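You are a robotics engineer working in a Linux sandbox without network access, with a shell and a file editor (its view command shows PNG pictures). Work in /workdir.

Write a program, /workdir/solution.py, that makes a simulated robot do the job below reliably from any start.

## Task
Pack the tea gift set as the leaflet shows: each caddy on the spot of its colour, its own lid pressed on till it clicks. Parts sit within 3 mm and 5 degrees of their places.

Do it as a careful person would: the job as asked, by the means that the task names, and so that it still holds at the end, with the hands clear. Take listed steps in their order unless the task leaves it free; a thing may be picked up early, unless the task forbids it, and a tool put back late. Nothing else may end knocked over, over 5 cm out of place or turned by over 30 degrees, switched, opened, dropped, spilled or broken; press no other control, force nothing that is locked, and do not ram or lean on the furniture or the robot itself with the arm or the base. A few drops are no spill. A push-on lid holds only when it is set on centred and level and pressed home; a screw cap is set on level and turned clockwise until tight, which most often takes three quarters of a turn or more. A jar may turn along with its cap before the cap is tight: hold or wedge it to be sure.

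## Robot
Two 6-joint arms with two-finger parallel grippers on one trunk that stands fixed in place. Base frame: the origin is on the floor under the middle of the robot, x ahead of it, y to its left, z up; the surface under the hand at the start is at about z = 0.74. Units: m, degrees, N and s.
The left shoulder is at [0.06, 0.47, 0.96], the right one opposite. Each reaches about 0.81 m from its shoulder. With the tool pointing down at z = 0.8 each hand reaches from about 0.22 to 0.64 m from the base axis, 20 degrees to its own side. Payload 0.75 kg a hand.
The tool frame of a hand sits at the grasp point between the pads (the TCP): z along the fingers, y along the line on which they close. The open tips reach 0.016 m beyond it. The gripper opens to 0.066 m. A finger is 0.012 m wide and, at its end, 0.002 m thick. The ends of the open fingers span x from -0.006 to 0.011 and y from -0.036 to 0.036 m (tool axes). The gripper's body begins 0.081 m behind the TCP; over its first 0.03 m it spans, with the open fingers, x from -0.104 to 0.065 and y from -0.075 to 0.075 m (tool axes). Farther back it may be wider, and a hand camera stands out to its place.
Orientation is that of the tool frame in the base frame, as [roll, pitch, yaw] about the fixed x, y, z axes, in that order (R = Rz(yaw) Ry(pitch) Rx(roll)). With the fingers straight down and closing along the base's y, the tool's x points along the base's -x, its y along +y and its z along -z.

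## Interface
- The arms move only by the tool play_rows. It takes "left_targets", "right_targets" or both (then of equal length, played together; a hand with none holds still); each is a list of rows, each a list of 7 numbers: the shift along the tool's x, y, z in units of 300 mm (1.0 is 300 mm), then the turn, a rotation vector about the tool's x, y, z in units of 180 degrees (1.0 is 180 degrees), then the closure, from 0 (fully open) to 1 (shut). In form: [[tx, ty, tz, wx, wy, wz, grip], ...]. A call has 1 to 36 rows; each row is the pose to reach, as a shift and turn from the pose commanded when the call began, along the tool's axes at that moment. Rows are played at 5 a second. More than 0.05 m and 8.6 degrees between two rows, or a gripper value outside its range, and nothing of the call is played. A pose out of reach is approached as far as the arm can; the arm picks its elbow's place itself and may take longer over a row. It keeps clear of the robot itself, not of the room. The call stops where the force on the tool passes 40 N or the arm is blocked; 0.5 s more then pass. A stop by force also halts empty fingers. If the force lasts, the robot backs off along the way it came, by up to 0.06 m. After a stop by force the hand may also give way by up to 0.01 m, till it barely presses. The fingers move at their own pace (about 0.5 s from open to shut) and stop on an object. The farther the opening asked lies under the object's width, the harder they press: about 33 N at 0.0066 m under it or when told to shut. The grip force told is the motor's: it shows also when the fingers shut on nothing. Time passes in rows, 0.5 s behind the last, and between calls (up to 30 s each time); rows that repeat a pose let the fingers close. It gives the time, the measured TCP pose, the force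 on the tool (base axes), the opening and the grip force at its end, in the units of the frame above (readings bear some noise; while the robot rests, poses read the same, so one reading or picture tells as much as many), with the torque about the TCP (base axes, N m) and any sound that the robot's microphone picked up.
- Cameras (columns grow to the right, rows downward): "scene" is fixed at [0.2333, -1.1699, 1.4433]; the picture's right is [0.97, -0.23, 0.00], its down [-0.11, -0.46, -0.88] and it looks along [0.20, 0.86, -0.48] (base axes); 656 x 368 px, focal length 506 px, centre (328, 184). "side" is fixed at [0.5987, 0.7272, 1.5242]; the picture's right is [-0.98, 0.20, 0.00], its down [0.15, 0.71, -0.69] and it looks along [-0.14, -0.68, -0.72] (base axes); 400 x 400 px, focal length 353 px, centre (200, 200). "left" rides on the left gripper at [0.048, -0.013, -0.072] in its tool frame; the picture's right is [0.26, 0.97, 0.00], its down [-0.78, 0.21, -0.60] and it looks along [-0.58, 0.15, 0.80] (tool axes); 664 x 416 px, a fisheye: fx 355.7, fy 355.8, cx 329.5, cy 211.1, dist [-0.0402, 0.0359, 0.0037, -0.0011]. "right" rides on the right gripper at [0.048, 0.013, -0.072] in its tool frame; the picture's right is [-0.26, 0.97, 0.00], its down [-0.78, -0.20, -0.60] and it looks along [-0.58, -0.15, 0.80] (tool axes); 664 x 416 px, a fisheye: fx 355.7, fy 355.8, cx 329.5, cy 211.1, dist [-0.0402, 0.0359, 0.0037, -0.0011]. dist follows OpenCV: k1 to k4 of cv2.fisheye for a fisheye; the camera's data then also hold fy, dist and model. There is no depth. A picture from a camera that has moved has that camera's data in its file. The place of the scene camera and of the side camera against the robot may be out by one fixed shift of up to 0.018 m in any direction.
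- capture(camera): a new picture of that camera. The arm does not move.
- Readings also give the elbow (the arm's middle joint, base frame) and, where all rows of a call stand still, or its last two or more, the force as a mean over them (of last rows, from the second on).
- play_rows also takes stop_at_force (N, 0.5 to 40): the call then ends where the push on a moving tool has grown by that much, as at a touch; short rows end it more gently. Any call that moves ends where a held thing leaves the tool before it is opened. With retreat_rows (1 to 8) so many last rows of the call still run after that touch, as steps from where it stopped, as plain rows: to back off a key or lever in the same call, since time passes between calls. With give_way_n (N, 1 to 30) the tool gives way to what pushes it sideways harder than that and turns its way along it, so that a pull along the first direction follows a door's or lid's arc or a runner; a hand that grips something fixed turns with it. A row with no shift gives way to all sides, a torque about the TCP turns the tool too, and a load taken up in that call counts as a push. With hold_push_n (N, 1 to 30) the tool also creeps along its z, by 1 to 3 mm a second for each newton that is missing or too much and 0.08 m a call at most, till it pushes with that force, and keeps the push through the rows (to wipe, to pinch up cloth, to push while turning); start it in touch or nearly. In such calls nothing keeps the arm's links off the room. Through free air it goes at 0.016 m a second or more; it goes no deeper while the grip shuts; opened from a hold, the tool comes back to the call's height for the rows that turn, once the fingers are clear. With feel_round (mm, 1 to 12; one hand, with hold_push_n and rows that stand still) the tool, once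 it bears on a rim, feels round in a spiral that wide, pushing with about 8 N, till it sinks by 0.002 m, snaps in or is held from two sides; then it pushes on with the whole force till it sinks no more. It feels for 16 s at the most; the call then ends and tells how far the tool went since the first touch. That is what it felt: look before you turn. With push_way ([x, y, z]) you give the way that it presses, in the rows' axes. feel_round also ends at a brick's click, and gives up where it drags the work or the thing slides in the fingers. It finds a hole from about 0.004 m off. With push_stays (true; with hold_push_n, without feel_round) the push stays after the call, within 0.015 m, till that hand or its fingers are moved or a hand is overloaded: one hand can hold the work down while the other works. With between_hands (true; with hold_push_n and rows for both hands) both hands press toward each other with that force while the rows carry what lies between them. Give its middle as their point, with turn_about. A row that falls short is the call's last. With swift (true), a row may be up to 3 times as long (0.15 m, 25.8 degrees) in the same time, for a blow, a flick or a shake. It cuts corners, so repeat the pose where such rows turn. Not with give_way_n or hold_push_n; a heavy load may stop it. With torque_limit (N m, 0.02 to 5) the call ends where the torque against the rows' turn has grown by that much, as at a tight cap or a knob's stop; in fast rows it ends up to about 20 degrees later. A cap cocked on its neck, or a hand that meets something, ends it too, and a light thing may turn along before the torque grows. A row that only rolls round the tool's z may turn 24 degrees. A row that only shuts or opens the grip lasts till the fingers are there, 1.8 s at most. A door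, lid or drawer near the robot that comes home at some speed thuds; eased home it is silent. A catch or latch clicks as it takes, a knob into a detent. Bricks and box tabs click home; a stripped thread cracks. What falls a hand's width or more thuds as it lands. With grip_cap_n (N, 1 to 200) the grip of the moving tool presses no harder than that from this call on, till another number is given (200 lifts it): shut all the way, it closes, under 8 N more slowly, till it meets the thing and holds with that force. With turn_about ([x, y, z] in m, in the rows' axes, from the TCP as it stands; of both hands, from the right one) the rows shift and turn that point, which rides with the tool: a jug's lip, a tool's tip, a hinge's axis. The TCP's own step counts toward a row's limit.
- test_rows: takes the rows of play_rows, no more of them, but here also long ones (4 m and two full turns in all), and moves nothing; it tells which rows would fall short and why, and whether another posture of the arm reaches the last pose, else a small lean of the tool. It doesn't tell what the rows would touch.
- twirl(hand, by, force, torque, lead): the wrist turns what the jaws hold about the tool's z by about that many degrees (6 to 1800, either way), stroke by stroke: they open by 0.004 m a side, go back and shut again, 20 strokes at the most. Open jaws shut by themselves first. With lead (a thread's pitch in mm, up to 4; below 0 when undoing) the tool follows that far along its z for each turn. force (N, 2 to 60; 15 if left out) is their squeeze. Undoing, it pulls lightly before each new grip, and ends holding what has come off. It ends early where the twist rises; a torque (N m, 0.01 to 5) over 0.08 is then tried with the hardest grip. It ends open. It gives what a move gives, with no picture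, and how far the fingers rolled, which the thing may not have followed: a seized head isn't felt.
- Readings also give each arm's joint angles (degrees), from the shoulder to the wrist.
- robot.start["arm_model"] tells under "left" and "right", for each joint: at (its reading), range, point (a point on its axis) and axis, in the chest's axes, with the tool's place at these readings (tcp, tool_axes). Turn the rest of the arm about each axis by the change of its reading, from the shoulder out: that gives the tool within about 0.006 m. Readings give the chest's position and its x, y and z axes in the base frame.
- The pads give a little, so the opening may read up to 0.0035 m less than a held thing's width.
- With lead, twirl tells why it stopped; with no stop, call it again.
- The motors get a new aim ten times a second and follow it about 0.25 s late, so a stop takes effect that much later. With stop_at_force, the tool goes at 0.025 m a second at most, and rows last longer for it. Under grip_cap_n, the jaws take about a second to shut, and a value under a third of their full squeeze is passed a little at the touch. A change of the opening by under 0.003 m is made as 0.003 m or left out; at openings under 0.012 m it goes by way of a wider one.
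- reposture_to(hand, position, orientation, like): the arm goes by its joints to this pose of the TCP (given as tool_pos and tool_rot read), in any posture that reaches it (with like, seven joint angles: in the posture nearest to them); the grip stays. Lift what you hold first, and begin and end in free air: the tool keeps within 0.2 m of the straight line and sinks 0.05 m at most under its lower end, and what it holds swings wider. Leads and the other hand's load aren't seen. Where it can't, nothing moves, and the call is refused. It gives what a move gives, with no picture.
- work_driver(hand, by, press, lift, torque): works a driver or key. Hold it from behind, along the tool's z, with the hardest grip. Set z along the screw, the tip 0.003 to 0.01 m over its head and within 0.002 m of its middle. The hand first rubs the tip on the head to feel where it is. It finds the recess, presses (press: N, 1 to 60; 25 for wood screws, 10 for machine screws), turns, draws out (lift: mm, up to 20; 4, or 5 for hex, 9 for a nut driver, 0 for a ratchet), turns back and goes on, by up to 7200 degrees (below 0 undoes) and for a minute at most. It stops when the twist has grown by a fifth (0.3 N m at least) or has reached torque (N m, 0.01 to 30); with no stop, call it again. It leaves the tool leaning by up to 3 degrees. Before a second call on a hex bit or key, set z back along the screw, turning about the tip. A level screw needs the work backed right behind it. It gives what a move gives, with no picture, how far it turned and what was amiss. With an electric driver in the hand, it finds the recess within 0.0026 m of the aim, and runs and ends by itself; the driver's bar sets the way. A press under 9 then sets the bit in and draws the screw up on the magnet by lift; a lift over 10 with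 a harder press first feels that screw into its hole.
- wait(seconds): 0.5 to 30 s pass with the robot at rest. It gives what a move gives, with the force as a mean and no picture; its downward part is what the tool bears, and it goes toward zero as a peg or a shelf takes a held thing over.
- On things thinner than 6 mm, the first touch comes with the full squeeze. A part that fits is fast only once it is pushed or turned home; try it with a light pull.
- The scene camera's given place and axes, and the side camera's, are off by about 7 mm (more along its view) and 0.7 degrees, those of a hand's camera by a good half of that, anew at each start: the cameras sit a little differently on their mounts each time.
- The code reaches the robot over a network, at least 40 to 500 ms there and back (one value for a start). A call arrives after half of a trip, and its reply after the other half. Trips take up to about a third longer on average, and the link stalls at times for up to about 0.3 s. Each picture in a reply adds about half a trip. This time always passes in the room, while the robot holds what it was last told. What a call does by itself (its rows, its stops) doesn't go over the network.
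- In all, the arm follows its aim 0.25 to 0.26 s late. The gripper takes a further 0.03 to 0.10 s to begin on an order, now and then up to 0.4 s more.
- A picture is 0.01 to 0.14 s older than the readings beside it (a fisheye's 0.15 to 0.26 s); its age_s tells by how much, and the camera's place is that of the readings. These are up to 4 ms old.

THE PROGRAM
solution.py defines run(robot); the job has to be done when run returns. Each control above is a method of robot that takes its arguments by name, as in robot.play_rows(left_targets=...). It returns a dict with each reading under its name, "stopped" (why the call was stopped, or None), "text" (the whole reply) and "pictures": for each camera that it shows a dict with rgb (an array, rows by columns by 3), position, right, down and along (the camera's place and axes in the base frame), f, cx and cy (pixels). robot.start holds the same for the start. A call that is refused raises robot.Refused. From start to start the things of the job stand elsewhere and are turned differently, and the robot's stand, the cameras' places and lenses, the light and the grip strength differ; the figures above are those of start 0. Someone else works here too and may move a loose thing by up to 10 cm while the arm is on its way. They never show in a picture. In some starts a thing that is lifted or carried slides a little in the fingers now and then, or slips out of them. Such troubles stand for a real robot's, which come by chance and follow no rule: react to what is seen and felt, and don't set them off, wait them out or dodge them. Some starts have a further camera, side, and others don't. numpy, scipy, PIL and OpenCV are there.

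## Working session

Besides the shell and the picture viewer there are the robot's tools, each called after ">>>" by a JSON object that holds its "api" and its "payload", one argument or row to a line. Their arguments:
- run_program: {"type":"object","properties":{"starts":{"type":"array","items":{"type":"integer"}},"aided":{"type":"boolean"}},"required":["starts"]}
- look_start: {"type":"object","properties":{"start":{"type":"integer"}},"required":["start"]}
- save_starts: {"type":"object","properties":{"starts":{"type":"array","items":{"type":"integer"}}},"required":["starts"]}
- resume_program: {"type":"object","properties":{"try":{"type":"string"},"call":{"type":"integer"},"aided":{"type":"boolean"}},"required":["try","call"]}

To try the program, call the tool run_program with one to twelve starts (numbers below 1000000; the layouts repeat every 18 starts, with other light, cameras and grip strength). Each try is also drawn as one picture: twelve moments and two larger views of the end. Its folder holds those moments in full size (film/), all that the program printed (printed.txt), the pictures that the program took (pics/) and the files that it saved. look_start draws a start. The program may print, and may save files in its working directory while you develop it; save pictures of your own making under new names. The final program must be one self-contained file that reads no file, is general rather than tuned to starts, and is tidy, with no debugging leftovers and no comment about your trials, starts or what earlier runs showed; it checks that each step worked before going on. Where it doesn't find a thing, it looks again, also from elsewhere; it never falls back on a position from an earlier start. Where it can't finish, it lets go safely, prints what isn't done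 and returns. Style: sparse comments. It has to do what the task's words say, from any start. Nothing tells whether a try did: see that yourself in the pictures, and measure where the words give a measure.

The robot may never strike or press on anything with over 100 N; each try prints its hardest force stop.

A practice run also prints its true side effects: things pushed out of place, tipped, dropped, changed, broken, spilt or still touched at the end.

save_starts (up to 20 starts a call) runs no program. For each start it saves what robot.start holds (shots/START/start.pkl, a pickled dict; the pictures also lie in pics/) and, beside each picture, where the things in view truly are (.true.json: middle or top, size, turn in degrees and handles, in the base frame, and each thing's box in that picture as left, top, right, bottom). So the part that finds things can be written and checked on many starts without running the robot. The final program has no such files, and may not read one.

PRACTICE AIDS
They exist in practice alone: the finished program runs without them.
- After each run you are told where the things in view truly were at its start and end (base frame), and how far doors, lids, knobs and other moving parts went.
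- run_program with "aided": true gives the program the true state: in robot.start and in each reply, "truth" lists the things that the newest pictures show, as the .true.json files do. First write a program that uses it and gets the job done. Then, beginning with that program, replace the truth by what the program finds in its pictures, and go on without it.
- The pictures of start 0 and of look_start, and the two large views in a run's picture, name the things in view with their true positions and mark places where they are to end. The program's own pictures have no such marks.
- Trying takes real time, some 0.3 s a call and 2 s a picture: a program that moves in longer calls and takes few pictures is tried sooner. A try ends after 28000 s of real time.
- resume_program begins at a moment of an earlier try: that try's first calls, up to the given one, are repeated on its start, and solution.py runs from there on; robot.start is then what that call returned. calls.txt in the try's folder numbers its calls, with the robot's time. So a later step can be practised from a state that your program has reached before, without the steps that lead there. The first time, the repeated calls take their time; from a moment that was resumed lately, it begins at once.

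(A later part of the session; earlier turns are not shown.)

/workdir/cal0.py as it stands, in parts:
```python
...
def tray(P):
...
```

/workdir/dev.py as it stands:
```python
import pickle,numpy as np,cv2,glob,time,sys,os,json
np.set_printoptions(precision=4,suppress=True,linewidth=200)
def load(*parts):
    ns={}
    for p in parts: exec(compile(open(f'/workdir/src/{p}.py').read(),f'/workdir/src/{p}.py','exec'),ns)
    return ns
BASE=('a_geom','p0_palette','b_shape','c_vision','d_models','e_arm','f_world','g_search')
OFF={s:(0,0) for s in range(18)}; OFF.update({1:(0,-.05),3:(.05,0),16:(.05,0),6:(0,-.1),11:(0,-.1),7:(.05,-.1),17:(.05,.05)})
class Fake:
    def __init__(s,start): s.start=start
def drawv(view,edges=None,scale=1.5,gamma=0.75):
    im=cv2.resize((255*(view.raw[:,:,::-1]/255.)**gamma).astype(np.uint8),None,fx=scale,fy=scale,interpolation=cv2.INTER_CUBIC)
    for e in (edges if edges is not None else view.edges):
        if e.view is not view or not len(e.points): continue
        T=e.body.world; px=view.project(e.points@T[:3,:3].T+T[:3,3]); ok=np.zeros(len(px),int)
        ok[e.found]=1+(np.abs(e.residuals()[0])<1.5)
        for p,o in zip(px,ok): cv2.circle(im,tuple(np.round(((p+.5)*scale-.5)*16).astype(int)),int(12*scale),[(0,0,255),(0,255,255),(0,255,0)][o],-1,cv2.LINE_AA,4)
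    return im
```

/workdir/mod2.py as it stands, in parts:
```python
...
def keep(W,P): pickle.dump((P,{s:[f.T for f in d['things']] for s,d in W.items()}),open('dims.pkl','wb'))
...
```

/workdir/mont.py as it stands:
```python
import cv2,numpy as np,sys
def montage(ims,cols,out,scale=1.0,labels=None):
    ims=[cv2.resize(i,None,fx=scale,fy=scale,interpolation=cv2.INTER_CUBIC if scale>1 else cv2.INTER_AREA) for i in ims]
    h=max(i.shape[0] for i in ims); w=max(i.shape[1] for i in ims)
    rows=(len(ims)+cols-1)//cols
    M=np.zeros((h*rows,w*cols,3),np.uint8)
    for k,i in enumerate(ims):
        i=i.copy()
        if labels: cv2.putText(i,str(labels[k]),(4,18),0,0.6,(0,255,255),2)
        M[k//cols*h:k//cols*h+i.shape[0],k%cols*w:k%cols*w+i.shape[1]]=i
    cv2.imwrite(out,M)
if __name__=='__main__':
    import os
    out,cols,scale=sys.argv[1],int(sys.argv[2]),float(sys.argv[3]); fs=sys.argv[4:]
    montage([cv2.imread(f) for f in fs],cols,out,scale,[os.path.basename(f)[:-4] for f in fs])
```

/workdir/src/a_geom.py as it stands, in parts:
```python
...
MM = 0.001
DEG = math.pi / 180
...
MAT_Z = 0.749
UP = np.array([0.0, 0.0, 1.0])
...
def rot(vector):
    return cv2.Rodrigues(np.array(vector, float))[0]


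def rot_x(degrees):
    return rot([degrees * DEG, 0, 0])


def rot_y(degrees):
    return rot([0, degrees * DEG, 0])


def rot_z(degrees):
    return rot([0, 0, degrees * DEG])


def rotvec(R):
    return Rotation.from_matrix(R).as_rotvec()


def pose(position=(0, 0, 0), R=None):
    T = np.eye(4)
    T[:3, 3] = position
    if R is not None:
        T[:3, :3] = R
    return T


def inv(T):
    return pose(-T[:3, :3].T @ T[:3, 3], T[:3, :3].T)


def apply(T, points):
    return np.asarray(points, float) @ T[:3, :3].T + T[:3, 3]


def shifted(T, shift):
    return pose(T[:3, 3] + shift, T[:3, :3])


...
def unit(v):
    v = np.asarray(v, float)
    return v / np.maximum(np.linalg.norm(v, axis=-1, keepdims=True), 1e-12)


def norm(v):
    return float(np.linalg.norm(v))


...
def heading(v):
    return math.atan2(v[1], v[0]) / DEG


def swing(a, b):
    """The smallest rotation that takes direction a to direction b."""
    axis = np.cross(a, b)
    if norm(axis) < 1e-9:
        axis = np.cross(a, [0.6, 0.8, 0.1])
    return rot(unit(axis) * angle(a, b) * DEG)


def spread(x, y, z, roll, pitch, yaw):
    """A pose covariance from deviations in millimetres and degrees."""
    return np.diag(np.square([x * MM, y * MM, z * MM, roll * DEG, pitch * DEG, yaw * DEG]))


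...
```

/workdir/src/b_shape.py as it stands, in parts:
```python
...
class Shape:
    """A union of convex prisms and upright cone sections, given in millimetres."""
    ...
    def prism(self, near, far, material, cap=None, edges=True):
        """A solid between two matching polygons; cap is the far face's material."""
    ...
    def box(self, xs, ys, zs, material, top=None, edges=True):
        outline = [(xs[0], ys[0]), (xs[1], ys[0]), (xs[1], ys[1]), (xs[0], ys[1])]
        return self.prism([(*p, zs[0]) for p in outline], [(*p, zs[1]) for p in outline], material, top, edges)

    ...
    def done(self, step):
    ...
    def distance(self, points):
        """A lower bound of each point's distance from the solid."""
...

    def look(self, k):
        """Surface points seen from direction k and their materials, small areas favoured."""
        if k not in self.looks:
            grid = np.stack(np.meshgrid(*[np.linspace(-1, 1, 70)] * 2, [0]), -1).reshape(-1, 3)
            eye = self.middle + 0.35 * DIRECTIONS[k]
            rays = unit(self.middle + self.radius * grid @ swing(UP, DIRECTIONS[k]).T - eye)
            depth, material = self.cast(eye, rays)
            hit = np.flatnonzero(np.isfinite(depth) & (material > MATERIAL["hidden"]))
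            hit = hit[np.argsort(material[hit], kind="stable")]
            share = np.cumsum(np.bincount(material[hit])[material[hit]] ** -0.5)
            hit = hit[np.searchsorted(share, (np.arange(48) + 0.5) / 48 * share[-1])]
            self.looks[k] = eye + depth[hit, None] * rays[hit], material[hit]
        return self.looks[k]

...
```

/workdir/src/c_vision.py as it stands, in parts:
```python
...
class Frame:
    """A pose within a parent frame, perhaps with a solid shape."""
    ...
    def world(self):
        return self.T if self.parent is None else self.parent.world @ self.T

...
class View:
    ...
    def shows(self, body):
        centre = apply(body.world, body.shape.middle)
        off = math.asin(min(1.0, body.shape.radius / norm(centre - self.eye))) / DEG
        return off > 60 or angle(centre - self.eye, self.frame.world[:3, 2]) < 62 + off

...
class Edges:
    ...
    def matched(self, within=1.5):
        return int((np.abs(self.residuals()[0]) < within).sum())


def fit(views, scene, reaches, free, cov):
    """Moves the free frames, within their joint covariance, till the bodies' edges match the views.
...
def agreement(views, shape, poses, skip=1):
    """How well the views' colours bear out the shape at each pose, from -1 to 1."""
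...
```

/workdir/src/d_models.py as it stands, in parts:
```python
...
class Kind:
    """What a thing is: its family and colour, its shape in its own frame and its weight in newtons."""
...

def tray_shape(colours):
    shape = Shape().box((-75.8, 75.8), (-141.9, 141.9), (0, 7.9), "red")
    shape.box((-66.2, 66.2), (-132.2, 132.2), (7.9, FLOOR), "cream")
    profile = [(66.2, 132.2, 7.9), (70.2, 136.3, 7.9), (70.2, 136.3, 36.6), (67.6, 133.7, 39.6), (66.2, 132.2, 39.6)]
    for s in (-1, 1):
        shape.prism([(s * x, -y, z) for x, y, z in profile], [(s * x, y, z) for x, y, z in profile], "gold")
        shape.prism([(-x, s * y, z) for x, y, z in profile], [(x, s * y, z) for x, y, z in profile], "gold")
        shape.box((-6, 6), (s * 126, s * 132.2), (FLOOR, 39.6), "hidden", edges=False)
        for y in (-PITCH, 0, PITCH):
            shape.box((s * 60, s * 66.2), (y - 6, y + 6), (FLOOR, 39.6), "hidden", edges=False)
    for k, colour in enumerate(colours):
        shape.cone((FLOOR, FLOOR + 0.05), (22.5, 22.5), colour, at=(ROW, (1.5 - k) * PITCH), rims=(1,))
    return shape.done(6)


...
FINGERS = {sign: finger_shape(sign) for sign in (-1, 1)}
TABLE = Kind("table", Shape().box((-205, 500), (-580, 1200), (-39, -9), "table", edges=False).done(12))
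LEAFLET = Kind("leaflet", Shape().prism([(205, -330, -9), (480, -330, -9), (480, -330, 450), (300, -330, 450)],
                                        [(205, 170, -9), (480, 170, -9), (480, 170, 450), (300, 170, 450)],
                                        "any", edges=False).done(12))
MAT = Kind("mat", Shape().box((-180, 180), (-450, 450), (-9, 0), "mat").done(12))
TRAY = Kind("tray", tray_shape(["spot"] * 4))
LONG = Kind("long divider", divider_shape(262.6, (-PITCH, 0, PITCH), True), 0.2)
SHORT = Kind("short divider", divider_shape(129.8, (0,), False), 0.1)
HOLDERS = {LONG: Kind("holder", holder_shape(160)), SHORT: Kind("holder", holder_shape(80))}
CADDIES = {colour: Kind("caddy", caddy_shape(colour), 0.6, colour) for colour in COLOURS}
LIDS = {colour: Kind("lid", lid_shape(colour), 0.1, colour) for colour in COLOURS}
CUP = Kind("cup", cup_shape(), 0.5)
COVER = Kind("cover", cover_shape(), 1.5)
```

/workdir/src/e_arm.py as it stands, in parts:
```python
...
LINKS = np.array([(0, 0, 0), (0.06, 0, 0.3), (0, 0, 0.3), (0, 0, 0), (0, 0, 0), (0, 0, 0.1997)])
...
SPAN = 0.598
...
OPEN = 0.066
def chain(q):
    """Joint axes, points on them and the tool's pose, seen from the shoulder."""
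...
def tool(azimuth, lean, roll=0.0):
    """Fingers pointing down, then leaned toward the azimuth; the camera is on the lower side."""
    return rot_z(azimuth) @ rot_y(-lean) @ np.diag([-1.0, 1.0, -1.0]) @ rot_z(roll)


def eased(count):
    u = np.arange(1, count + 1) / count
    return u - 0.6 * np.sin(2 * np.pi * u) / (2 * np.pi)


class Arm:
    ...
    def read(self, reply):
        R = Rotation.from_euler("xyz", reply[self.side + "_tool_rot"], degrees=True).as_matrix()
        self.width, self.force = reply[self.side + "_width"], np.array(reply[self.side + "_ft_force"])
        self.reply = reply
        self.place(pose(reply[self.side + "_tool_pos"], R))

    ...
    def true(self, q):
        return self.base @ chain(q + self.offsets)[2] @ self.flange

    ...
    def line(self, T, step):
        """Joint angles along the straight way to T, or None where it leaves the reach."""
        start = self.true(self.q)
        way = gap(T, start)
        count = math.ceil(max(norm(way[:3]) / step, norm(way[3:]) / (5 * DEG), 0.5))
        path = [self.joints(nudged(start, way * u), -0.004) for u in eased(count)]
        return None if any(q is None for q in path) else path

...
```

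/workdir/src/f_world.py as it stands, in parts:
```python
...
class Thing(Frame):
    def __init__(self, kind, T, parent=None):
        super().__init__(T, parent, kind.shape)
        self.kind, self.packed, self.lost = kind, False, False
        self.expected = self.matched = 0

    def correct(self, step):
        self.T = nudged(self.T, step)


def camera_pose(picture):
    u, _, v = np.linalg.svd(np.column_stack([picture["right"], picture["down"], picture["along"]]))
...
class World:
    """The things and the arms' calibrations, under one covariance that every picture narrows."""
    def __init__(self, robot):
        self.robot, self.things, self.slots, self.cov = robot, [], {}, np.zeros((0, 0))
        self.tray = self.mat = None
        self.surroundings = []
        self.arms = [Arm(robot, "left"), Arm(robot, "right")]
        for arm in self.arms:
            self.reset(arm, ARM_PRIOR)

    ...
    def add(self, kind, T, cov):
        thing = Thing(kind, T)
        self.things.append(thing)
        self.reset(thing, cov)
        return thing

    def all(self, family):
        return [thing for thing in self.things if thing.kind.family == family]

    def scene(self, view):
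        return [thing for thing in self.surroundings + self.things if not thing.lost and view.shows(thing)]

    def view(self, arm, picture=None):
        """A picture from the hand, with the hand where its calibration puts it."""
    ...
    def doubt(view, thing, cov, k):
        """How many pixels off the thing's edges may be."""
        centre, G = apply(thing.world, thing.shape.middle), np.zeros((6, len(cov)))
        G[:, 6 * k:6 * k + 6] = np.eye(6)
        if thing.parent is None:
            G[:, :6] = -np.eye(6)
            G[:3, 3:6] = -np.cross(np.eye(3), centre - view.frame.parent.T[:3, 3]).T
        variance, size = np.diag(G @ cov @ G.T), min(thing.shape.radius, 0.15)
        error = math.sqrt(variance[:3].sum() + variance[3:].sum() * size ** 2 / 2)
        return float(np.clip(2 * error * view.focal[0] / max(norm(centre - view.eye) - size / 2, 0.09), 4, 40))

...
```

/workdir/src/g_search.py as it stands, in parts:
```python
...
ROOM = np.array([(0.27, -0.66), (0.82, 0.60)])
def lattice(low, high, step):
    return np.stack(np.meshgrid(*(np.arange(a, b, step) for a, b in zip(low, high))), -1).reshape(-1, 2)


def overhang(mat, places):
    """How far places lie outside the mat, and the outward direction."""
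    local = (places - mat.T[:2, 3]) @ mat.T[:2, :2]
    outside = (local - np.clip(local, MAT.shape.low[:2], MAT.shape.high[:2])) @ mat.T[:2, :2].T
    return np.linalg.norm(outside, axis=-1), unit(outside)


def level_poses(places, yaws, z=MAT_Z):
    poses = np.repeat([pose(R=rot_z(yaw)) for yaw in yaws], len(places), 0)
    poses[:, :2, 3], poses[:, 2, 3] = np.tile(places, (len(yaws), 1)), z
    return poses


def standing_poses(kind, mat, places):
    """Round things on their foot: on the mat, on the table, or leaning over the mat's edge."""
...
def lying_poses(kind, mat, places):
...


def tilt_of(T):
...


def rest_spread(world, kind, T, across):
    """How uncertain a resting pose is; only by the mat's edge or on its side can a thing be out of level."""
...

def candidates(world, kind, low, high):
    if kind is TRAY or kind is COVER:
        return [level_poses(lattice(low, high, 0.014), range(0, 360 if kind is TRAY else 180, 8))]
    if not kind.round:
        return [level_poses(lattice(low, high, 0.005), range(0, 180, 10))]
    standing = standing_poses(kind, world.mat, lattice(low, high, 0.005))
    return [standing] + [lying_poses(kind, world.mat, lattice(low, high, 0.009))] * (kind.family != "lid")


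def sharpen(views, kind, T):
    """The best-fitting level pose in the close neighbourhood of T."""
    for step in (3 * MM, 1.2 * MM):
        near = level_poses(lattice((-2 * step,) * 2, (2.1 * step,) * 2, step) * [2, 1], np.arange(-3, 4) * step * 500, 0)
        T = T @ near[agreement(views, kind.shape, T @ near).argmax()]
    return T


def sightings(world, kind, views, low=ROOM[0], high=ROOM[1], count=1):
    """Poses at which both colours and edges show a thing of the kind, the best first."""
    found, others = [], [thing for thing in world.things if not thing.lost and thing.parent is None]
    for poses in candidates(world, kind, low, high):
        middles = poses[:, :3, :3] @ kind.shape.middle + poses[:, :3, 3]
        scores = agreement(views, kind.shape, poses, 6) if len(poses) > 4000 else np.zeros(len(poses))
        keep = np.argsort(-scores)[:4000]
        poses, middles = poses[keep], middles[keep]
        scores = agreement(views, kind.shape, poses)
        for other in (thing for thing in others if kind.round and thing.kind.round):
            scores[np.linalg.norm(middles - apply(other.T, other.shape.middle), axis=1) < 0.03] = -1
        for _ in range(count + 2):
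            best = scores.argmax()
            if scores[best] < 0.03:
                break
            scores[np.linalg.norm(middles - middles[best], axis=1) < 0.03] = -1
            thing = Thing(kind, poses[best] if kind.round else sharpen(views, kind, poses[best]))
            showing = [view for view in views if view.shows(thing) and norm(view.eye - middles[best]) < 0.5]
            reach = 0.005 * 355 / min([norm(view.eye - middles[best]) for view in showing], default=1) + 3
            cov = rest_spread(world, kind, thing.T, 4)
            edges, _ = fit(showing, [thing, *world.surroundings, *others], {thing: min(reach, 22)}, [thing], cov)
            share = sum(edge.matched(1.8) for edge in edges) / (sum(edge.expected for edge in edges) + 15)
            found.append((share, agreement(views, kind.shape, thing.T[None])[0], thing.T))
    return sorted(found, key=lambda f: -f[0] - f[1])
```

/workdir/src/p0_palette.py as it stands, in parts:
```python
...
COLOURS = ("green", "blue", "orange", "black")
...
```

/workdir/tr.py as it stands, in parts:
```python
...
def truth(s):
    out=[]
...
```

```bash
cd /workdir && python - <<'E'
import cv2,numpy as np,json
from mont import montage
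ims=[]
for n in('scene','side'):
    im=cv2.imread(f'runs/009_start20/pics/000_{n}.png'); c=json.load(open(f'runs/009_start20/pics/000_{n}.json')); S=2
    im=cv2.resize((255*(im/255.)**.7).astype(np.uint8),None,fx=S,fy=S,interpolation=cv2.INTER_CUBIC)
    def pr(p):
        d=np.array(p)-c['position']; z=d@c['along']; return (int(S*(c['cx']+c['f']*(d@c['right'])/z)),int(S*(c['cy']+c['f']*(d@c['down'])/z)))
    for x,col in((.1,(255,0,0)),(.2,(0,0,255))):
        for z in(.75,.96): cv2.line(im,pr([x,-.47,z]),pr([x,.47,z]),col,1)
        cv2.line(im,pr([x,0,.75]),pr([x,0,.96]),col,1)
    ims.append(im[:,:1000])
montage(ims,2,'v/a.png')
E
```

```text
(no output)
```

View /workdir/v/a.png

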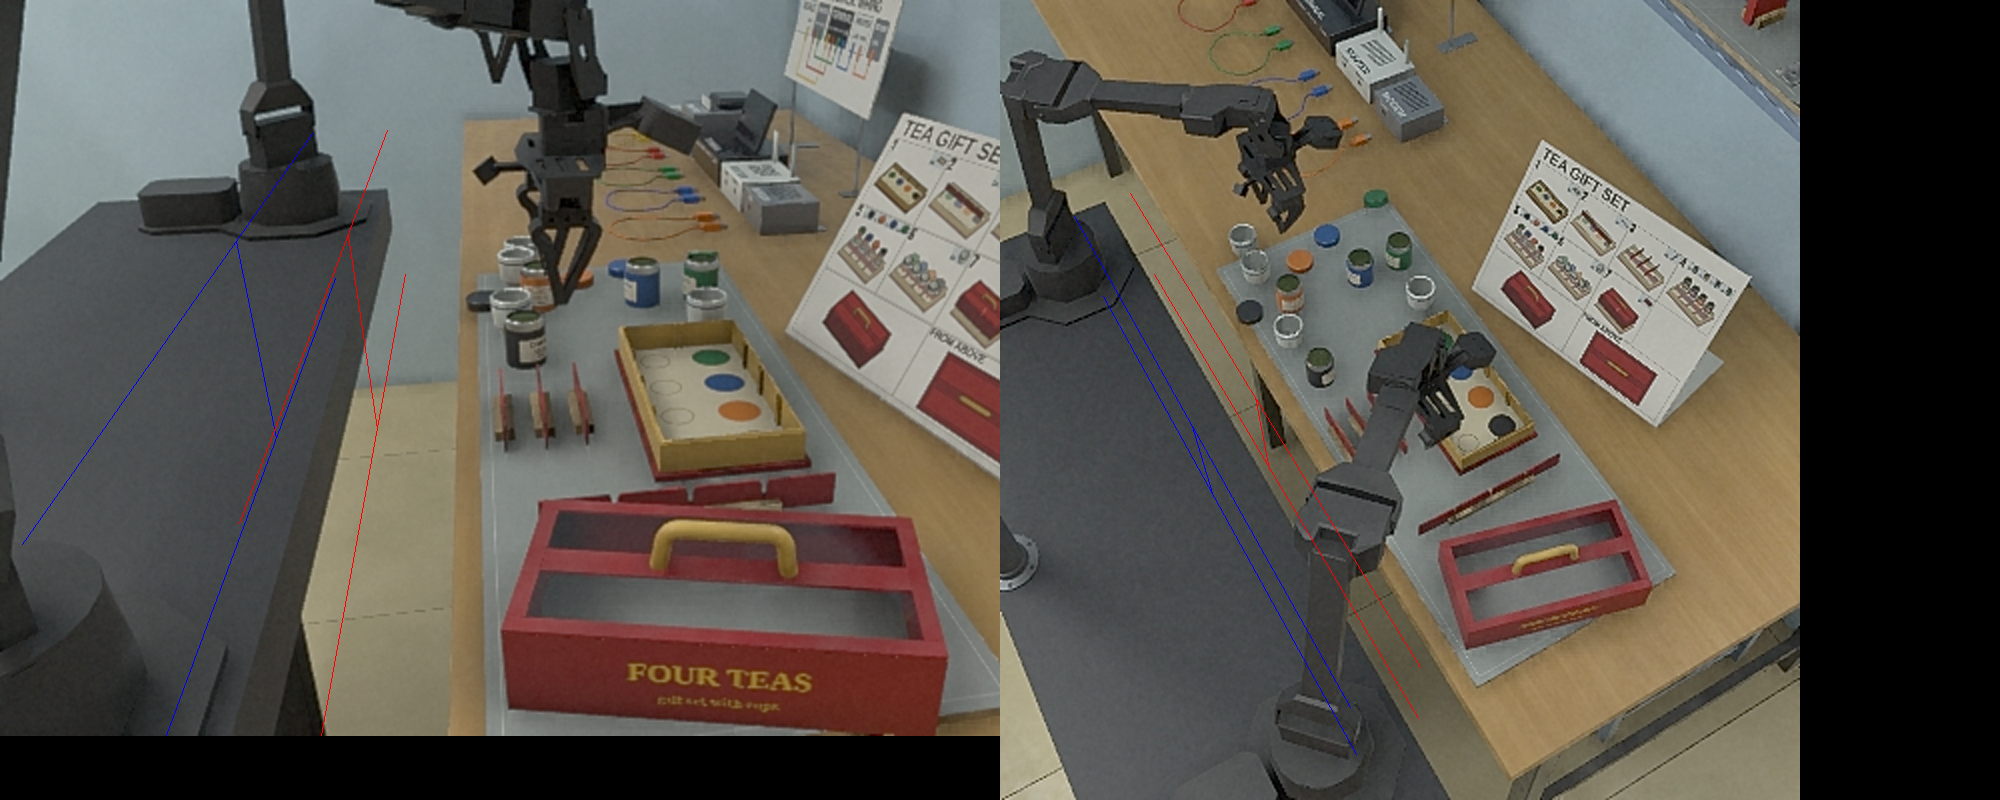

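```bash
cd /workdir && python - <<'E'
s=open('/workdir/src/b_shape.py').read()
s=s.replace('''    def look(self, k):''','''    def skin(self, step):
        """Points along all of the solid's edges."""
        turn = np.linspace(0, 2 * np.pi, 20, endpoint=False)
        points = [np.column_stack([x + r * np.cos(turn), y + r * np.sin(turn), z + 0 * turn])
                  for x, y, z0, z1, r0, r1, *_ in self.cones for z, r in ((z0, r0), (z1, r1))]
        for _, corners in self.prisms:
            near, far = np.split(corners, 2)
            for a, b in zip([*near, *far, *near], [*np.roll(near, 1, 0), *np.roll(far, 1, 0), *far]):
                points.append(np.linspace(a, b, math.ceil(norm(b - a) / step) + 1))
        points = np.vstack(points)
        return points[np.unique(np.round(points / min(step / 2, 2 * MM)), axis=0, return_index=True)[1]]

    def look(self, k):''')
open('/workdir/src/b_shape.py','w').write(s)
s=open('/workdir/src/d_models.py').read()
s=s.replace('''def tray_shape''','''def palm_shape():
    shape = Shape().box((-30, 30), (-75, 75), (-115, -78), "hidden").box((-32, 32), (-32, 32), (-230, -115), "hidden")
    camera = [(56, -66), (68, -82), (52, -94), (40, -78)]
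    shape.prism([(x, -26, z) for x, z in camera], [(x, 26, z) for x, z in camera], "hidden")
    return shape.box((-104, -45), (-26, 26), (-160, -105), "hidden").done(12)


def tray_shape''')
s=s.replace('''MAT = Kind(''','''PLATFORM = Kind("platform", Shape().box((-200, 175), (-700, 700), (500, 840), "any", edges=False).done(12))
UNSEEN = Kind("unseen", Shape().box((250, 900), (-800, 800), (700, 860), "any", edges=False).done(12))
MAT = Kind(''')
s=s.replace("(300, -330, 450)","(350, -330, 450)").replace("(300, 170, 450)","(350, 170, 450)")
open('/workdir/src/d_models.py','w').write(s)
s=open('/workdir/src/f_world.py').read()
s=s.replace("self.surroundings = []","self.surroundings = [Thing(PLATFORM, pose())]")
s=s.replace('''        self.expected = self.matched = 0

    def correct''','''        self.expected = self.matched = 0

    @property
    def centre(self):
        return apply(self.world, self.shape.middle)

    def correct''')
s=s.replace("centre, G = apply(thing.world, thing.shape.middle), np.zeros","centre, G = thing.centre, np.zeros")
s=s.replace('''    def scene(self, view):''','''    def standing(self, *but):
        """Everything that is known to be somewhere and isn't in a hand."""
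        held = [arm.held for arm in self.arms]
        return [thing for thing in self.surroundings + self.things if not (thing.lost or thing in held or thing in but)]

    def scene(self, view):''')
open('/workdir/src/f_world.py','w').write(s)

s=open('/workdir/src/g_search.py').read()
a=s.index("def candidates(")
s=s[:a]+'''def candidates(world, kind, low, high):
    """Sets of poses in which the kind may rest within a rectangle, the likelier set first."""
    if kind is TRAY or kind is COVER:
        yield level_poses(lattice(low, high, 0.014), range(0, 360 if kind is TRAY else 180, 8))
    elif not kind.round:
        places = lattice(low, high, 0.005)
        yield level_poses(places[overhang(world.mat, places)[0] == 0], range(0, 180, 10))
    else:
        yield standing_poses(kind, world.mat, lattice(low, high, 0.005))
        if kind.family != "lid":
            yield lying_poses(kind, world.mat, lattice(low, high, 0.009))


def sharpen(views, kind, T):
    """The best-fitting level pose in the close neighbourhood of T."""
    for step in (3 * MM, 1.2 * MM):
        near = level_poses(lattice((-2 * step,) * 2, (2.1 * step,) * 2, step) * [2, 1], np.arange(-3, 4) * step * 500, 0)
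        T = T @ near[agreement(views, kind.shape, T @ near).argmax()]
    return T


def taken(points, others):
    """Which points lie within other things."""
    inside = np.zeros(len(points), bool)
    for other in others:
        if other.kind not in (TABLE, MAT, TRAY):
            inside |= other.shape.distance(apply(inv(other.world), points)) < 6 * MM
    return inside


def settle_in(world, kind, views, T):
    """Fits the kind to the views from near T; gives the share of its edges that they show, and the pose."""
    thing = Thing(kind, T if kind.round else sharpen(views, kind, T))
    showing = [view for view in views if view.shows(thing) and norm(view.eye - thing.centre) < 0.5]
    reach = min(22, 3 + 1.8 / min([norm(view.eye - thing.centre) for view in showing], default=1))
    scene = [thing, *(other for other in world.standing() if other.kind is not PLATFORM)]
    edges, _ = fit(showing, scene, {thing: reach}, [thing], rest_spread(world, kind, thing.T, 4))
    if kind.round and tilt_of(thing.T) < 45 and overhang(world.mat, thing.T[:2, 3])[0] > 0:
        thing.T = standing_poses(kind, world.mat, thing.T[None, :2, 3])[0]
        edges, _ = fit(showing, scene, {thing: 5}, [thing], spread(2, 2, 1, 3, 3, 1))
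    return sum(edge.matched(1.8) for edge in edges) / (sum(edge.expected for edge in edges) + 15), thing.T


def sightings(world, kind, views, count=1, low=ROOM[0], high=ROOM[1]):
    """Up to count poses at which both colours and edges show a thing of the kind, the best first."""
    found = []
    for poses in candidates(world, kind, low, high):
        if len(poses) > 5000:
            poses = poses[~taken(poses[:, :3, :3] @ kind.shape.middle + poses[:, :3, 3], world.standing())]
            poses = poses[np.argsort(-agreement(views, kind.shape, poses, 6))[:4000]]
        middles = poses[:, :3, :3] @ kind.shape.middle + poses[:, :3, 3]
        scores = np.where(taken(middles, world.standing()), -1, agreement(views, kind.shape, poses))
        for _ in range(2 * count + 2):
            if not np.any(scores > 0.005) or sum(share > 0.8 for _, share, _ in found) >= count:
                break
            best = scores.argmax()
            scores[np.linalg.norm(middles - middles[best], axis=1) < 0.03] = -1
            share, T = settle_in(world, kind, views, poses[best])
            found.append((share + agreement(views, kind.shape, T[None])[0], share, T))
        if sum(share > 0.72 for _, share, _ in found) >= count:
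            break
    best = []
    for _, share, T in sorted(found, key=lambda f: -f[0]):
        apart = all(norm(apply(T, kind.shape.middle) - apply(other, kind.shape.middle)) > 0.03 for other in best)
        if apart and share > (0.3 if kind in HOLDERS else 0.45):
            best.append(T)
    return best[:count]
'''
open('/workdir/src/g_search.py','w').write(s)
E
cat > src/h_plan.py <<'E'


# ---------------------------------------------------------------- grips and ways

PAD = np.array([4.3, 0, 12]) * MM
TIP = np.array([(-1.2, 0, 16.75), (8.8, 0, 16.75)]) * MM
PALM_SKIN = palm_shape().skin(0.018)
FINGER_SKINS = {sign: shape.skin(0.006) for sign, shape in FINGERS.items()}


class Grip:
    """The hand's pose in a thing's frame, the thing's width there, and how much the grip is disliked."""

    def __init__(self, R, point, width, cost, by_tips=True):
        self.T, self.width, self.cost = pose(np.multiply(point, MM) - R @ PAD, R), width * MM, cost
        if by_tips:
            self.T[2, 3] += point[2] * MM - apply(self.T, TIP)[:, 2].min()


def grips_for(kind, lying=False):
    def dislike(lean):
        return (lean / 50) ** 2 + 0.3 * (lean < 0)

    leans = (0, 10, 20, 28, 35, 41, 47, 53, -15, -30, -45)
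    if kind is COVER:
        return [Grip(rot_x(across) @ tool(0, along), (0, 0, 98.5), 12, dislike(along) + (across / 35) ** 2, False)
                for along in (0, 15, 28, 40, 50, -20, -35) for across in (0, 15, -15, 28, -28, 38, -38)]
    if not kind.round:
        offsets = (33, -33, -50, -84, -100, -110, 100) if kind is LONG else (26, -26, -38, -48)
        return [Grip(tool(0, lean), (x, 0, 19), 3, dislike(lean) + abs(x) / 100) for lean in leans for x in offsets]
    width = 2000 * kind.shape.high[0] - (kind is CUP)
    grips = [Grip(tool(0, lean), (0, 0, 3 if kind.family == "lid" else 34), width, dislike(lean)) for lean in leans]
    if lying:
        grips += [Grip(tool(0, lean), (0, 0, 25), width, 1, False) for lean in (70, 90, 110, 130, -70, -90, -110, -130)]
    return grips


def hand_skin(opening):
    """Points on the hand, and the room that each should keep."""
    points = np.vstack([PALM_SKIN, *(skin + [0, sign * opening / 2, 0] for sign, skin in FINGER_SKINS.items())])
    return points, 1 * MM + 0.045 * (TIP[0, 2] - points[:, 2])


class Obstacles:
    def __init__(self, bodies):
        self.bodies = [(inv(body.world), body.shape) for body in bodies]

    def slack(self, T, points, margins):
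        """The least room beyond their margins that points carried at T keep, up to 2 cm."""
        points, least = apply(T, points), 0.02
        low, high = points.min(0), points.max(0)
        for back, shape in self.bodies:
            centre, extent = apply(back, (low + high) / 2), np.abs(back[:3, :3]) @ (high - low) / 2 + 0.03
            if np.all(centre + extent > shape.low) and np.all(centre - extent < shape.high):
                local = apply(back, points)
                near = np.all((local > shape.low - 0.03) & (local < shape.high + 0.03), 1)
                if near.any():
                    least = min(least, (shape.distance(local[near]) - margins[near]).min())
        return least


def awkwardness(q):
    """Grows near the wrist's singularity, the ends of the joints' ranges and the end of the reach."""
    over = np.maximum([(26 - q[4] / DEG) / 14, (abs(q[5]) / DEG - 125) / 40, (abs(q[3]) / DEG - 100) / 40,
                       (42 - q[2] / DEG) / 14, (q[2] / DEG - 135) / 20], 0)
    return np.square(over).sum() + 0.25 * (q[3] / (90 * DEG)) ** 2 + 0.05 * abs(q[5])


def backed(T, distance):
    return T @ pose([0, 0, -distance])


def reachable(arm, T):
    """T, drawn toward the shoulder as far as the reach asks."""
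    wrist = backed(T, LINKS[5, 2])[:3, 3] - arm.base[:3, 3]
    return shifted(T, -unit(wrist * [1, 1, 0]) * 1.1 * max(0.0, norm(wrist) - SPAN + 0.005))


def opening_for(width):
    return min(OPEN, width + 0.016)


def stance(arm, kind, T, hold, width, rise, obstacles, yaws=None):
    """The cost and pose of the best way to have the hand at hold on the kind at T, with room to come and go."""
    options = []
    for yaw in yaws or range(0, 360, 15 if kind.round else 180):
        hand = T @ pose(R=rot_z(yaw)) @ hold
        if hand[2, 2] < -0.3 and norm(backed(hand, LINKS[5, 2])[:3, 3] - arm.base[:3, 3]) < SPAN:
            joints = [arm.joints(hand, 0.003), arm.joints(shifted(hand, rise * UP), 0.001),
                      arm.joints(reachable(arm, backed(hand, 0.06)))]
            if all(q is not None for q in joints):
                options.append((sum(map(awkwardness, joints)) / 3, hand))
    best, skin = (np.inf, None), hand_skin(opening_for(width))
    for cost, hand in sorted(options, key=lambda option: option[0]):
        if cost >= best[0]:
            break
        room = obstacles.slack(hand, *skin)
        for later in (backed(hand, 0.02), backed(hand, 0.045), shifted(hand, 0.025 * UP)):
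            room = room if room < 0 else min(room, obstacles.slack(later, *skin))
        ground = 1.5 * MM if kind.family == "lid" else 4 * MM
        cost += np.square(max(0.0, 1 - room / ground))
        if room >= 0 and cost < best[0]:
            best = cost, hand
    return best


def smooth(u):
    u = np.clip(u, 0, 1)
    return u * u * (3 - 2 * u)


def paced(path, step):
    """The joint path cut into rows that start and end gently."""
    path = np.array(path)
    places = np.array([chain(q)[2][:3, 3] for q in path])
    effort = np.maximum(np.linalg.norm(np.diff(places, axis=0), axis=1) / step,
                        (np.abs(np.diff(path, axis=0)) / [1, 1, 1, 1.3, 1.3, 1.5]).max(1) / (150 * step * DEG))
    total = np.concatenate([[0], np.cumsum(effort + 1e-6)])
    marks = eased(math.ceil(total[-1]) + 1) * total[-1]
    return list(np.column_stack([np.interp(marks, total, column) for column in path.T]))


def arcs(arm, end):
    """Joint paths to end, the flattest first; a held thing only turns about the vertical where it can."""
    first, last = arm.true(arm.q), arm.true(end)
    change = last[:3, :3] @ first[:3, :3].T
    tipping = swing(change.T @ UP, UP)
    twist = heading((change @ tipping.T)[:, 0])
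    u = np.linspace(0, 1, 41)[1:]
    for lift in (0, 4, 9, 15, 23, 33, 45):
        progress = smooth((u - 0.15) / 0.7) if lift else u
        path = arm.q + np.outer(progress, end - arm.q)
        path[:, 1] -= lift * DEG * smooth(u / 0.3) * smooth((1 - u) / 0.3)
        if not arm.held:
            yield list(path)
            continue
        for turn in (twist, twist - math.copysign(360, twist)):
            level = []
            for q, share in zip(path, progress):
                R = rot_z(share * turn) @ rot(share * rotvec(tipping)) @ first[:3, :3]
                level.append(arm.joints(backed(pose(backed(arm.true(q), LINKS[5, 2])[:3, 3], R), -LINKS[5, 2]), -0.004))
            if all(q is not None for q in level) and np.abs(np.diff(level, axis=0)).max() < 35 * DEG:
                yield level


def way_to(arm, T, obstacles):
    """Joint rows that take the hand and its load to T through free air, or None."""
    end = arm.joints(T)
    if end is None:
        return None
    points, margins = hand_skin(arm.width)
    if arm.held:
        load = apply(arm.held.T, arm.held.shape.skin(0.015))
        points, margins = np.vstack([points, load]), np.concatenate([margins, np.full(len(load), 2 * MM)])
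    ends = [(H[:3, 3], obstacles.slack(H, points, margins) - 2 * MM) for H in (arm.true(arm.q), T)]
    for path in arcs(arm, end):
        for q in path[::2] + path[1::2]:
            H = arm.true(q)
            need = min(0.014, *(room + 0.15 * norm(H[:3, 3] - place) for place, room in ends))
            if obstacles.slack(H, points, margins) < need:
                break
        else:
            return paced([arm.q, *path], 0.025 if arm.held else 0.035)
    return None


def viewpoint(arm, target, distance, turn=0, lean=0, roll=0, floor=0.14):
    """A pose from which the hand's camera sees the target, with the hand at least floor above the mat."""
    for extra in range(0, 60, 5):
        R = tool(heading(target - arm.shoulder) + turn, lean + extra, roll)
        T = pose(target - distance * R @ rot_y(-24) @ UP - R @ arm.mount[:3, 3], R)
        T[2, 3] += max(0.0, MAT_Z + floor - apply(T, hand_skin(OPEN)[0])[:, 2].min())
        if arm.joints(T, 0.004) is not None:
            return T
    return None


class Hop:
    """One pick and place: which arm takes a thing how, and where it goes."""

    def __init__(self, cost, arm, grip, hand, target, final):
        self.cost, self.arm, self.grip, self.hand, self.target, self.final = cost, arm, grip, hand, target, final


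def rise_for(kind, packed):
    """How far a thing goes straight up from, or down to, its place."""
    if kind is COVER:
        return 0.072 if packed else 0.03
    return 0.042 if packed and kind.family != "lid" else 0.03


def free_places(world, thing):
    """Level places on the mat with room around them for a round thing."""
    places = apply(world.mat.T, np.pad(lattice((-0.15, -0.42), (0.151, 0.421), 0.025), ((0, 0), (0, 1))))
    room = np.full(len(places), 0.06)
    for other in world.standing(thing):
        if other.kind not in (TABLE, MAT):
            for height in (0.006, 0.03):
                room = np.minimum(room, other.shape.distance(apply(inv(other.world), places + height * UP)))
    return places[room > 0.036], room[room > 0.036]


def route(world, thing, goal, whim):
    """The first hop of the best way to the goal: straight there, or to a place where a better grip can be had."""
    kind, lying = thing.kind, tilt_of(thing.T) > 45
    obstacles, grips = Obstacles(world.standing(thing)), grips_for(kind, lying)
    keys = [(arm, grip) for arm in world.arms for grip in grips]
    dislike = {key: key[1].cost + whim() for key in keys}

    def rated(T, among, packed=False):
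        rating = {key: stance(key[0], kind, T, key[1].T, key[1].width, rise_for(kind, packed), obstacles) for key in among}
        return dict(sorted(((key, value) for key, value in rating.items() if value[1] is not None),
                           key=lambda item: item[1][0] + dislike[item[0]]))

    there = rated(goal, keys, True)
    here = rated(thing.T, keys if kind.round else there, inside_tray(world, thing))
    best = min((Hop(here[key][0] + there[key][0] + dislike[key], *key, here[key][1], goal, True)
                for key in here if key in there and not lying), key=lambda hop: hop.cost, default=None)
    if not kind.round or not here or not there or (best and best.cost < 2.5):
        return best
    places, room = free_places(world, thing)
    strain = sum(np.maximum(np.linalg.norm(places - key[0].shoulder, axis=1) - 0.58, 0) ** 2
                 for key in (next(iter(here)), next(iter(there))))
    righting = [key for key in here if abs(tilt_of(key[1].T) - 180) < 60]
    tried = []
    for place in places[np.argsort(20 * strain - 10 * room + 0.3 * np.linalg.norm(places - thing.centre, axis=1))]:
        if len(tried) == 14 or (best and len(tried) >= 5):
            break
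        if any(norm(place - other) < 0.04 for other in tried):
            continue
        tried.append(place)
        if righting:
            targets, firsts, seconds = [pose(place)], righting[:6], list(there)[:3]
        else:
            targets = lying_poses(kind, world.mat, place[None, :2])[::3]
            firsts, seconds = list(here)[:3], [key for key in keys if 115 < tilt_of(key[1].T) < 140]
        for target in targets:
            put, taken_up = rated(target, firsts), rated(target, seconds)
            if put and taken_up:
                onward = min(value[0] + dislike[key] + there.get(key, [0])[0] for key, value in taken_up.items())
                for key, (cost, _) in put.items():
                    cost += here[key][0] + 0.5 * dislike[key] + onward + 1.5
                    if best is None or cost < best.cost:
                        best = Hop(cost, *key, here[key][1], target, False)
    return best


def inside_tray(world, thing):
    return bool(np.all(np.abs(apply(inv(world.tray.T), thing.centre)[:2]) < [0.066, 0.132]))
E
cat > t20.py <<'E'
from dev import *
globals().update(load(*BASE,'h_plan'))
from tr import truth
def build(s):
    start=pickle.load(open(f'shots/{s}/start.pkl','rb')); w=World(Fake(start)); o=np.array([*OFF[s],MAT_Z]); c=spread(1,1,1,1,1,1)
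    w.tray=w.add(TRAY,pose(o+[.54,-.02,0]),c); w.mat=w.add(MAT,w.tray.T@pose([-.055,0,0]),c); w.surroundings+=[Thing(TABLE,pose(),w.mat),Thing(LEAFLET,pose(),w.mat)]
    for t in truth(s):
        n=t['name'].split(); p=np.array(t['centre'])
        if 'divider' in n:
            k=LONG if 'long' in n else SHORT; T=pose([*p[:2],MAT_Z],rot_z(t['yaw'])); w.add(k,T,c); w.add(HOLDERS[k],T,c)
        elif 'cover' in n: w.add(COVER,pose([*p[:2],MAT_Z],rot_z(t['yaw'])),c)
        else:
            k=CUP if 'cup' in n else LIDS[n[0]] if 'lid' in n else CADDIES[n[0]]
            if t['tilt']>45: T=lying_poses(k,w.mat,p[None,:2])[0 if p[0]>.7 else 4]
            else:
                T=standing_poses(k,w.mat,p[None,:2])[0]
                for _ in range(3): T=standing_poses(k,w.mat,(T[:3,3]+p-apply(T,k.shape.middle))[None,:2])[0] if t['tilt']>1 else T
            w.add(k,T,c)
    return w
def setq(arm,T): arm.q=arm.joints(T); arm.hand=Frame(T)
def sim(s):
    w=build(s); tr=w.tray.T; by=lambda k:[t for t in w.things if t.kind is k]
    jobs=[(by(LONG)[0],tr@pose([0,0,.008],rot_z(90)))]+[(t,tr@pose([0,k*.066,.008])) for t,k in zip(by(SHORT)[::-1],(-1,0,1))]
    for F,z in((CADDIES,.008),(LIDS,.0555)): jobs+=[(by(F[c])[0],tr@pose([.033,(1.5-k)*.066,z])) for k,c in enumerate(COLOURS) if by(F[c])]
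    jobs+=[(t,tr@pose([-.033,(k-1.5)*.066,.008])) for k,t in enumerate(sorted(by(CUP),key=lambda t:t.T[1,3]))]+[(by(COVER)[0],tr@pose([0,0,.008],rot_z(90)))]
    out=[]; t00=time.time(); worst=0
    for th,goal in jobs:
        o=th.kind.name.split()[-1][:3]+':'
        for n in range(4):
            t0=time.time(); hop=route(w,th,goal,lambda:0); worst=max(worst,time.time()-t0)
            if hop is None: o+='NONE'; break
            arm=hop.arm; o+=f"{arm.side[0]}{180-tilt_of(hop.grip.T):.0f}({hop.cost:.1f})"
            ob=Obstacles(w.standing(th)); setq(arm,shifted(hop.hand,UP*rise_for(th.kind,False))); arm.width=hop.grip.width
            th.T=inv(hop.hand)@th.T; th.parent=arm.hand; arm.held=th; r=rise_for(th.kind,hop.final)
            c,H=stance(arm,th.kind,hop.target,inv(th.T),arm.width,r,ob); t0=time.time(); p=way_to(arm,shifted(H,r*UP),ob) if H is not None else None; worst=max(worst,time.time()-t0)
            if p is None: o+='!WAY'
            arm.held=None; th.parent=None; th.T=hop.target
            if hop.final: break
        th.T=goal; out.append(o)
    print(s,' '.join(out),f'[{time.time()-t00:.0f}s {worst:.1f}]',flush=True)
if __name__=='__main__':
    for s in sys.argv[1:]: sim(int(s))
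E
export OMP_NUM_THREADS=1; python t20.py 0 1 3 5 6 > v/o1.txt 2>&1 & python t20.py 7 9 15 16 17 > v/o2.txt 2>&1; wait; cat v/o1.txt v/o2.txt
```

```text
0 div:r20(0.8) div:r10(0.4) div:r20(0.7) div:l20(0.5) cad:l20(0.2) cad:l28(1.1) cad:l0(1.9)r28(0.3) cad:l0(1.7)r20(0.2) lid:l20(0.2) lid:l28(0.8) lid:r47(1.3) cup:l53(1.9) cup:l28(0.8) cup:l20(0.2) cup:l10(0.3) cov:r31(0.7) [6s 0.4]
1 div:r10(0.5) div:r0(0.3) div:r10(0.4) div:r28(0.8) cad:l28(0.5) cad:l35(2.3)r28(0.3) cad:r47(1.5) cad:r53(2.2) lid:l28(0.4) lid:l41(0.8) lid:l0(2.0)r28(0.4) cup:r10(0.1) cup:r10(0.1) cup:l28(0.4) cup:l35(2.2)l20(0.2) cov:r21(0.4) [6s 0.6]
3 div:r28(1.6) div:r20(0.5) div:r35(1.1) div:l28(0.8) cad:l35(0.5) cad:l0(3.6)r53(2.1) cad:l0(2.1)r35(0.6) cad:l0(1.8)r28(0.3) lid:l28(0.5) lid:l41(0.9) lid:l0(2.0)r35(0.5) cup:r35(0.7) cup:l41(1.0) cup:l28(0.5) cup:l130(3.5)l35(2.2)l20(0.2) cov:r39(1.1) [8s 0.8]
5 div:r20(0.8) div:r10(0.4) div:r20(0.7) div:l20(0.5) cad:l20(0.2) cad:l28(1.2) cad:l0(1.8)r28(0.3) cad:l0(1.7)r20(0.2) lid:l20(0.2) lid:l35(0.7) lid:r28(0.3) cup:r28(0.4) cup:l28(0.7) cup:l20(0.2) cup:l10(0.1) cov:r31(0.7) [6s 0.4]
6 div:r0(0.4) div:r0(0.3) div:r0(0.3) div:r10(0.5) cad:l35(0.8) cad:l0(1.7)!WAYr20(0.2) cad:r10(0.1) cad:r20(0.2) lid:l35(0.7) lid:l0(1.7)r20(0.2) lid:l0(1.5)r10(0.0) cup:r10(0.2) cup:l28(1.9)r10(0.1) cup:r28(0.4) cup:l28(0.4) cov:r15(0.3) [9s 0.7]
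7 div:r20(0.6) div:r0(0.4) div:r10(0.5) div:r28(0.8) cad:l28(2.6)r41(1.0) cad:l10(2.0)r28(0.4) cad:r20(0.2) cad:r47(1.3) lid:l53(1.5) lid:l10(1.9)r28(0.4) lid:l10(1.7)r20(0.2) cup:l41(2.1)r10(0.2) cup:r20(0.2) cup:l20(1.8)r20(0.2) cup:r35(0.5) cov:r21(0.4) [8s 0.6]
9 div:r10(1.1)!WAY div:r10(0.4) div:r20(0.7) div:l20(0.5) cad:l20(0.2) cad:l28(1.1) cad:r28(0.3) cad:l0(1.7)r20(0.2) lid:l20(0.2) lid:l28(0.7) lid:l45(1.7) cup:l53(1.9) cup:l28(0.7) cup:l20(0.3) cup:l41(2.2)l10(0.1) cov:r31(0.7) [6s 0.6]
15 div:r20(0.8) div:r10(0.4) div:r20(0.7) div:l20(0.5) cad:l20(0.2) cad:l28(1.2) cad:r28(0.3) cad:l0(1.7)r20(0.2) lid:l20(0.2) lid:l35(0.6) lid:l45(1.7) cup:l53(1.9) cup:l28(0.8) cup:l20(0.3) cup:l41(2.2)l10(0.1) cov:r31(0.6) [5s 0.5]
16 div:r28(1.6) div:r20(0.5) div:r35(1.1) div:l28(0.8) cad:l35(0.5) cad:l0(3.6)r53(2.1) cad:l0(2.1)r35(0.6) cad:l10(1.9)r28(0.3) lid:l28(0.6) lid:l41(0.9) lid:l0(2.0)r35(0.5) cup:r28(0.5) cup:l41(0.9) cup:l28(0.5) cup:l20(0.2) cov:r39(1.1) [5s 0.4]
17 div:NONE div:r28(0.9) div:l35(1.0) div:l20(0.5) cad:l28(0.4) cad:l41(1.4) cad:l0(2.8)r47(1.3) cad:l0(2.0)r35(0.5) lid:l28(0.4) lid:l35(0.6) lid:l47(1.8) cup:r35(0.7) cup:l28(0.7) cup:l20(0.2) cup:l35(2.1)l10(0.1) cov:r46(2.2) [4s 0.5]
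```

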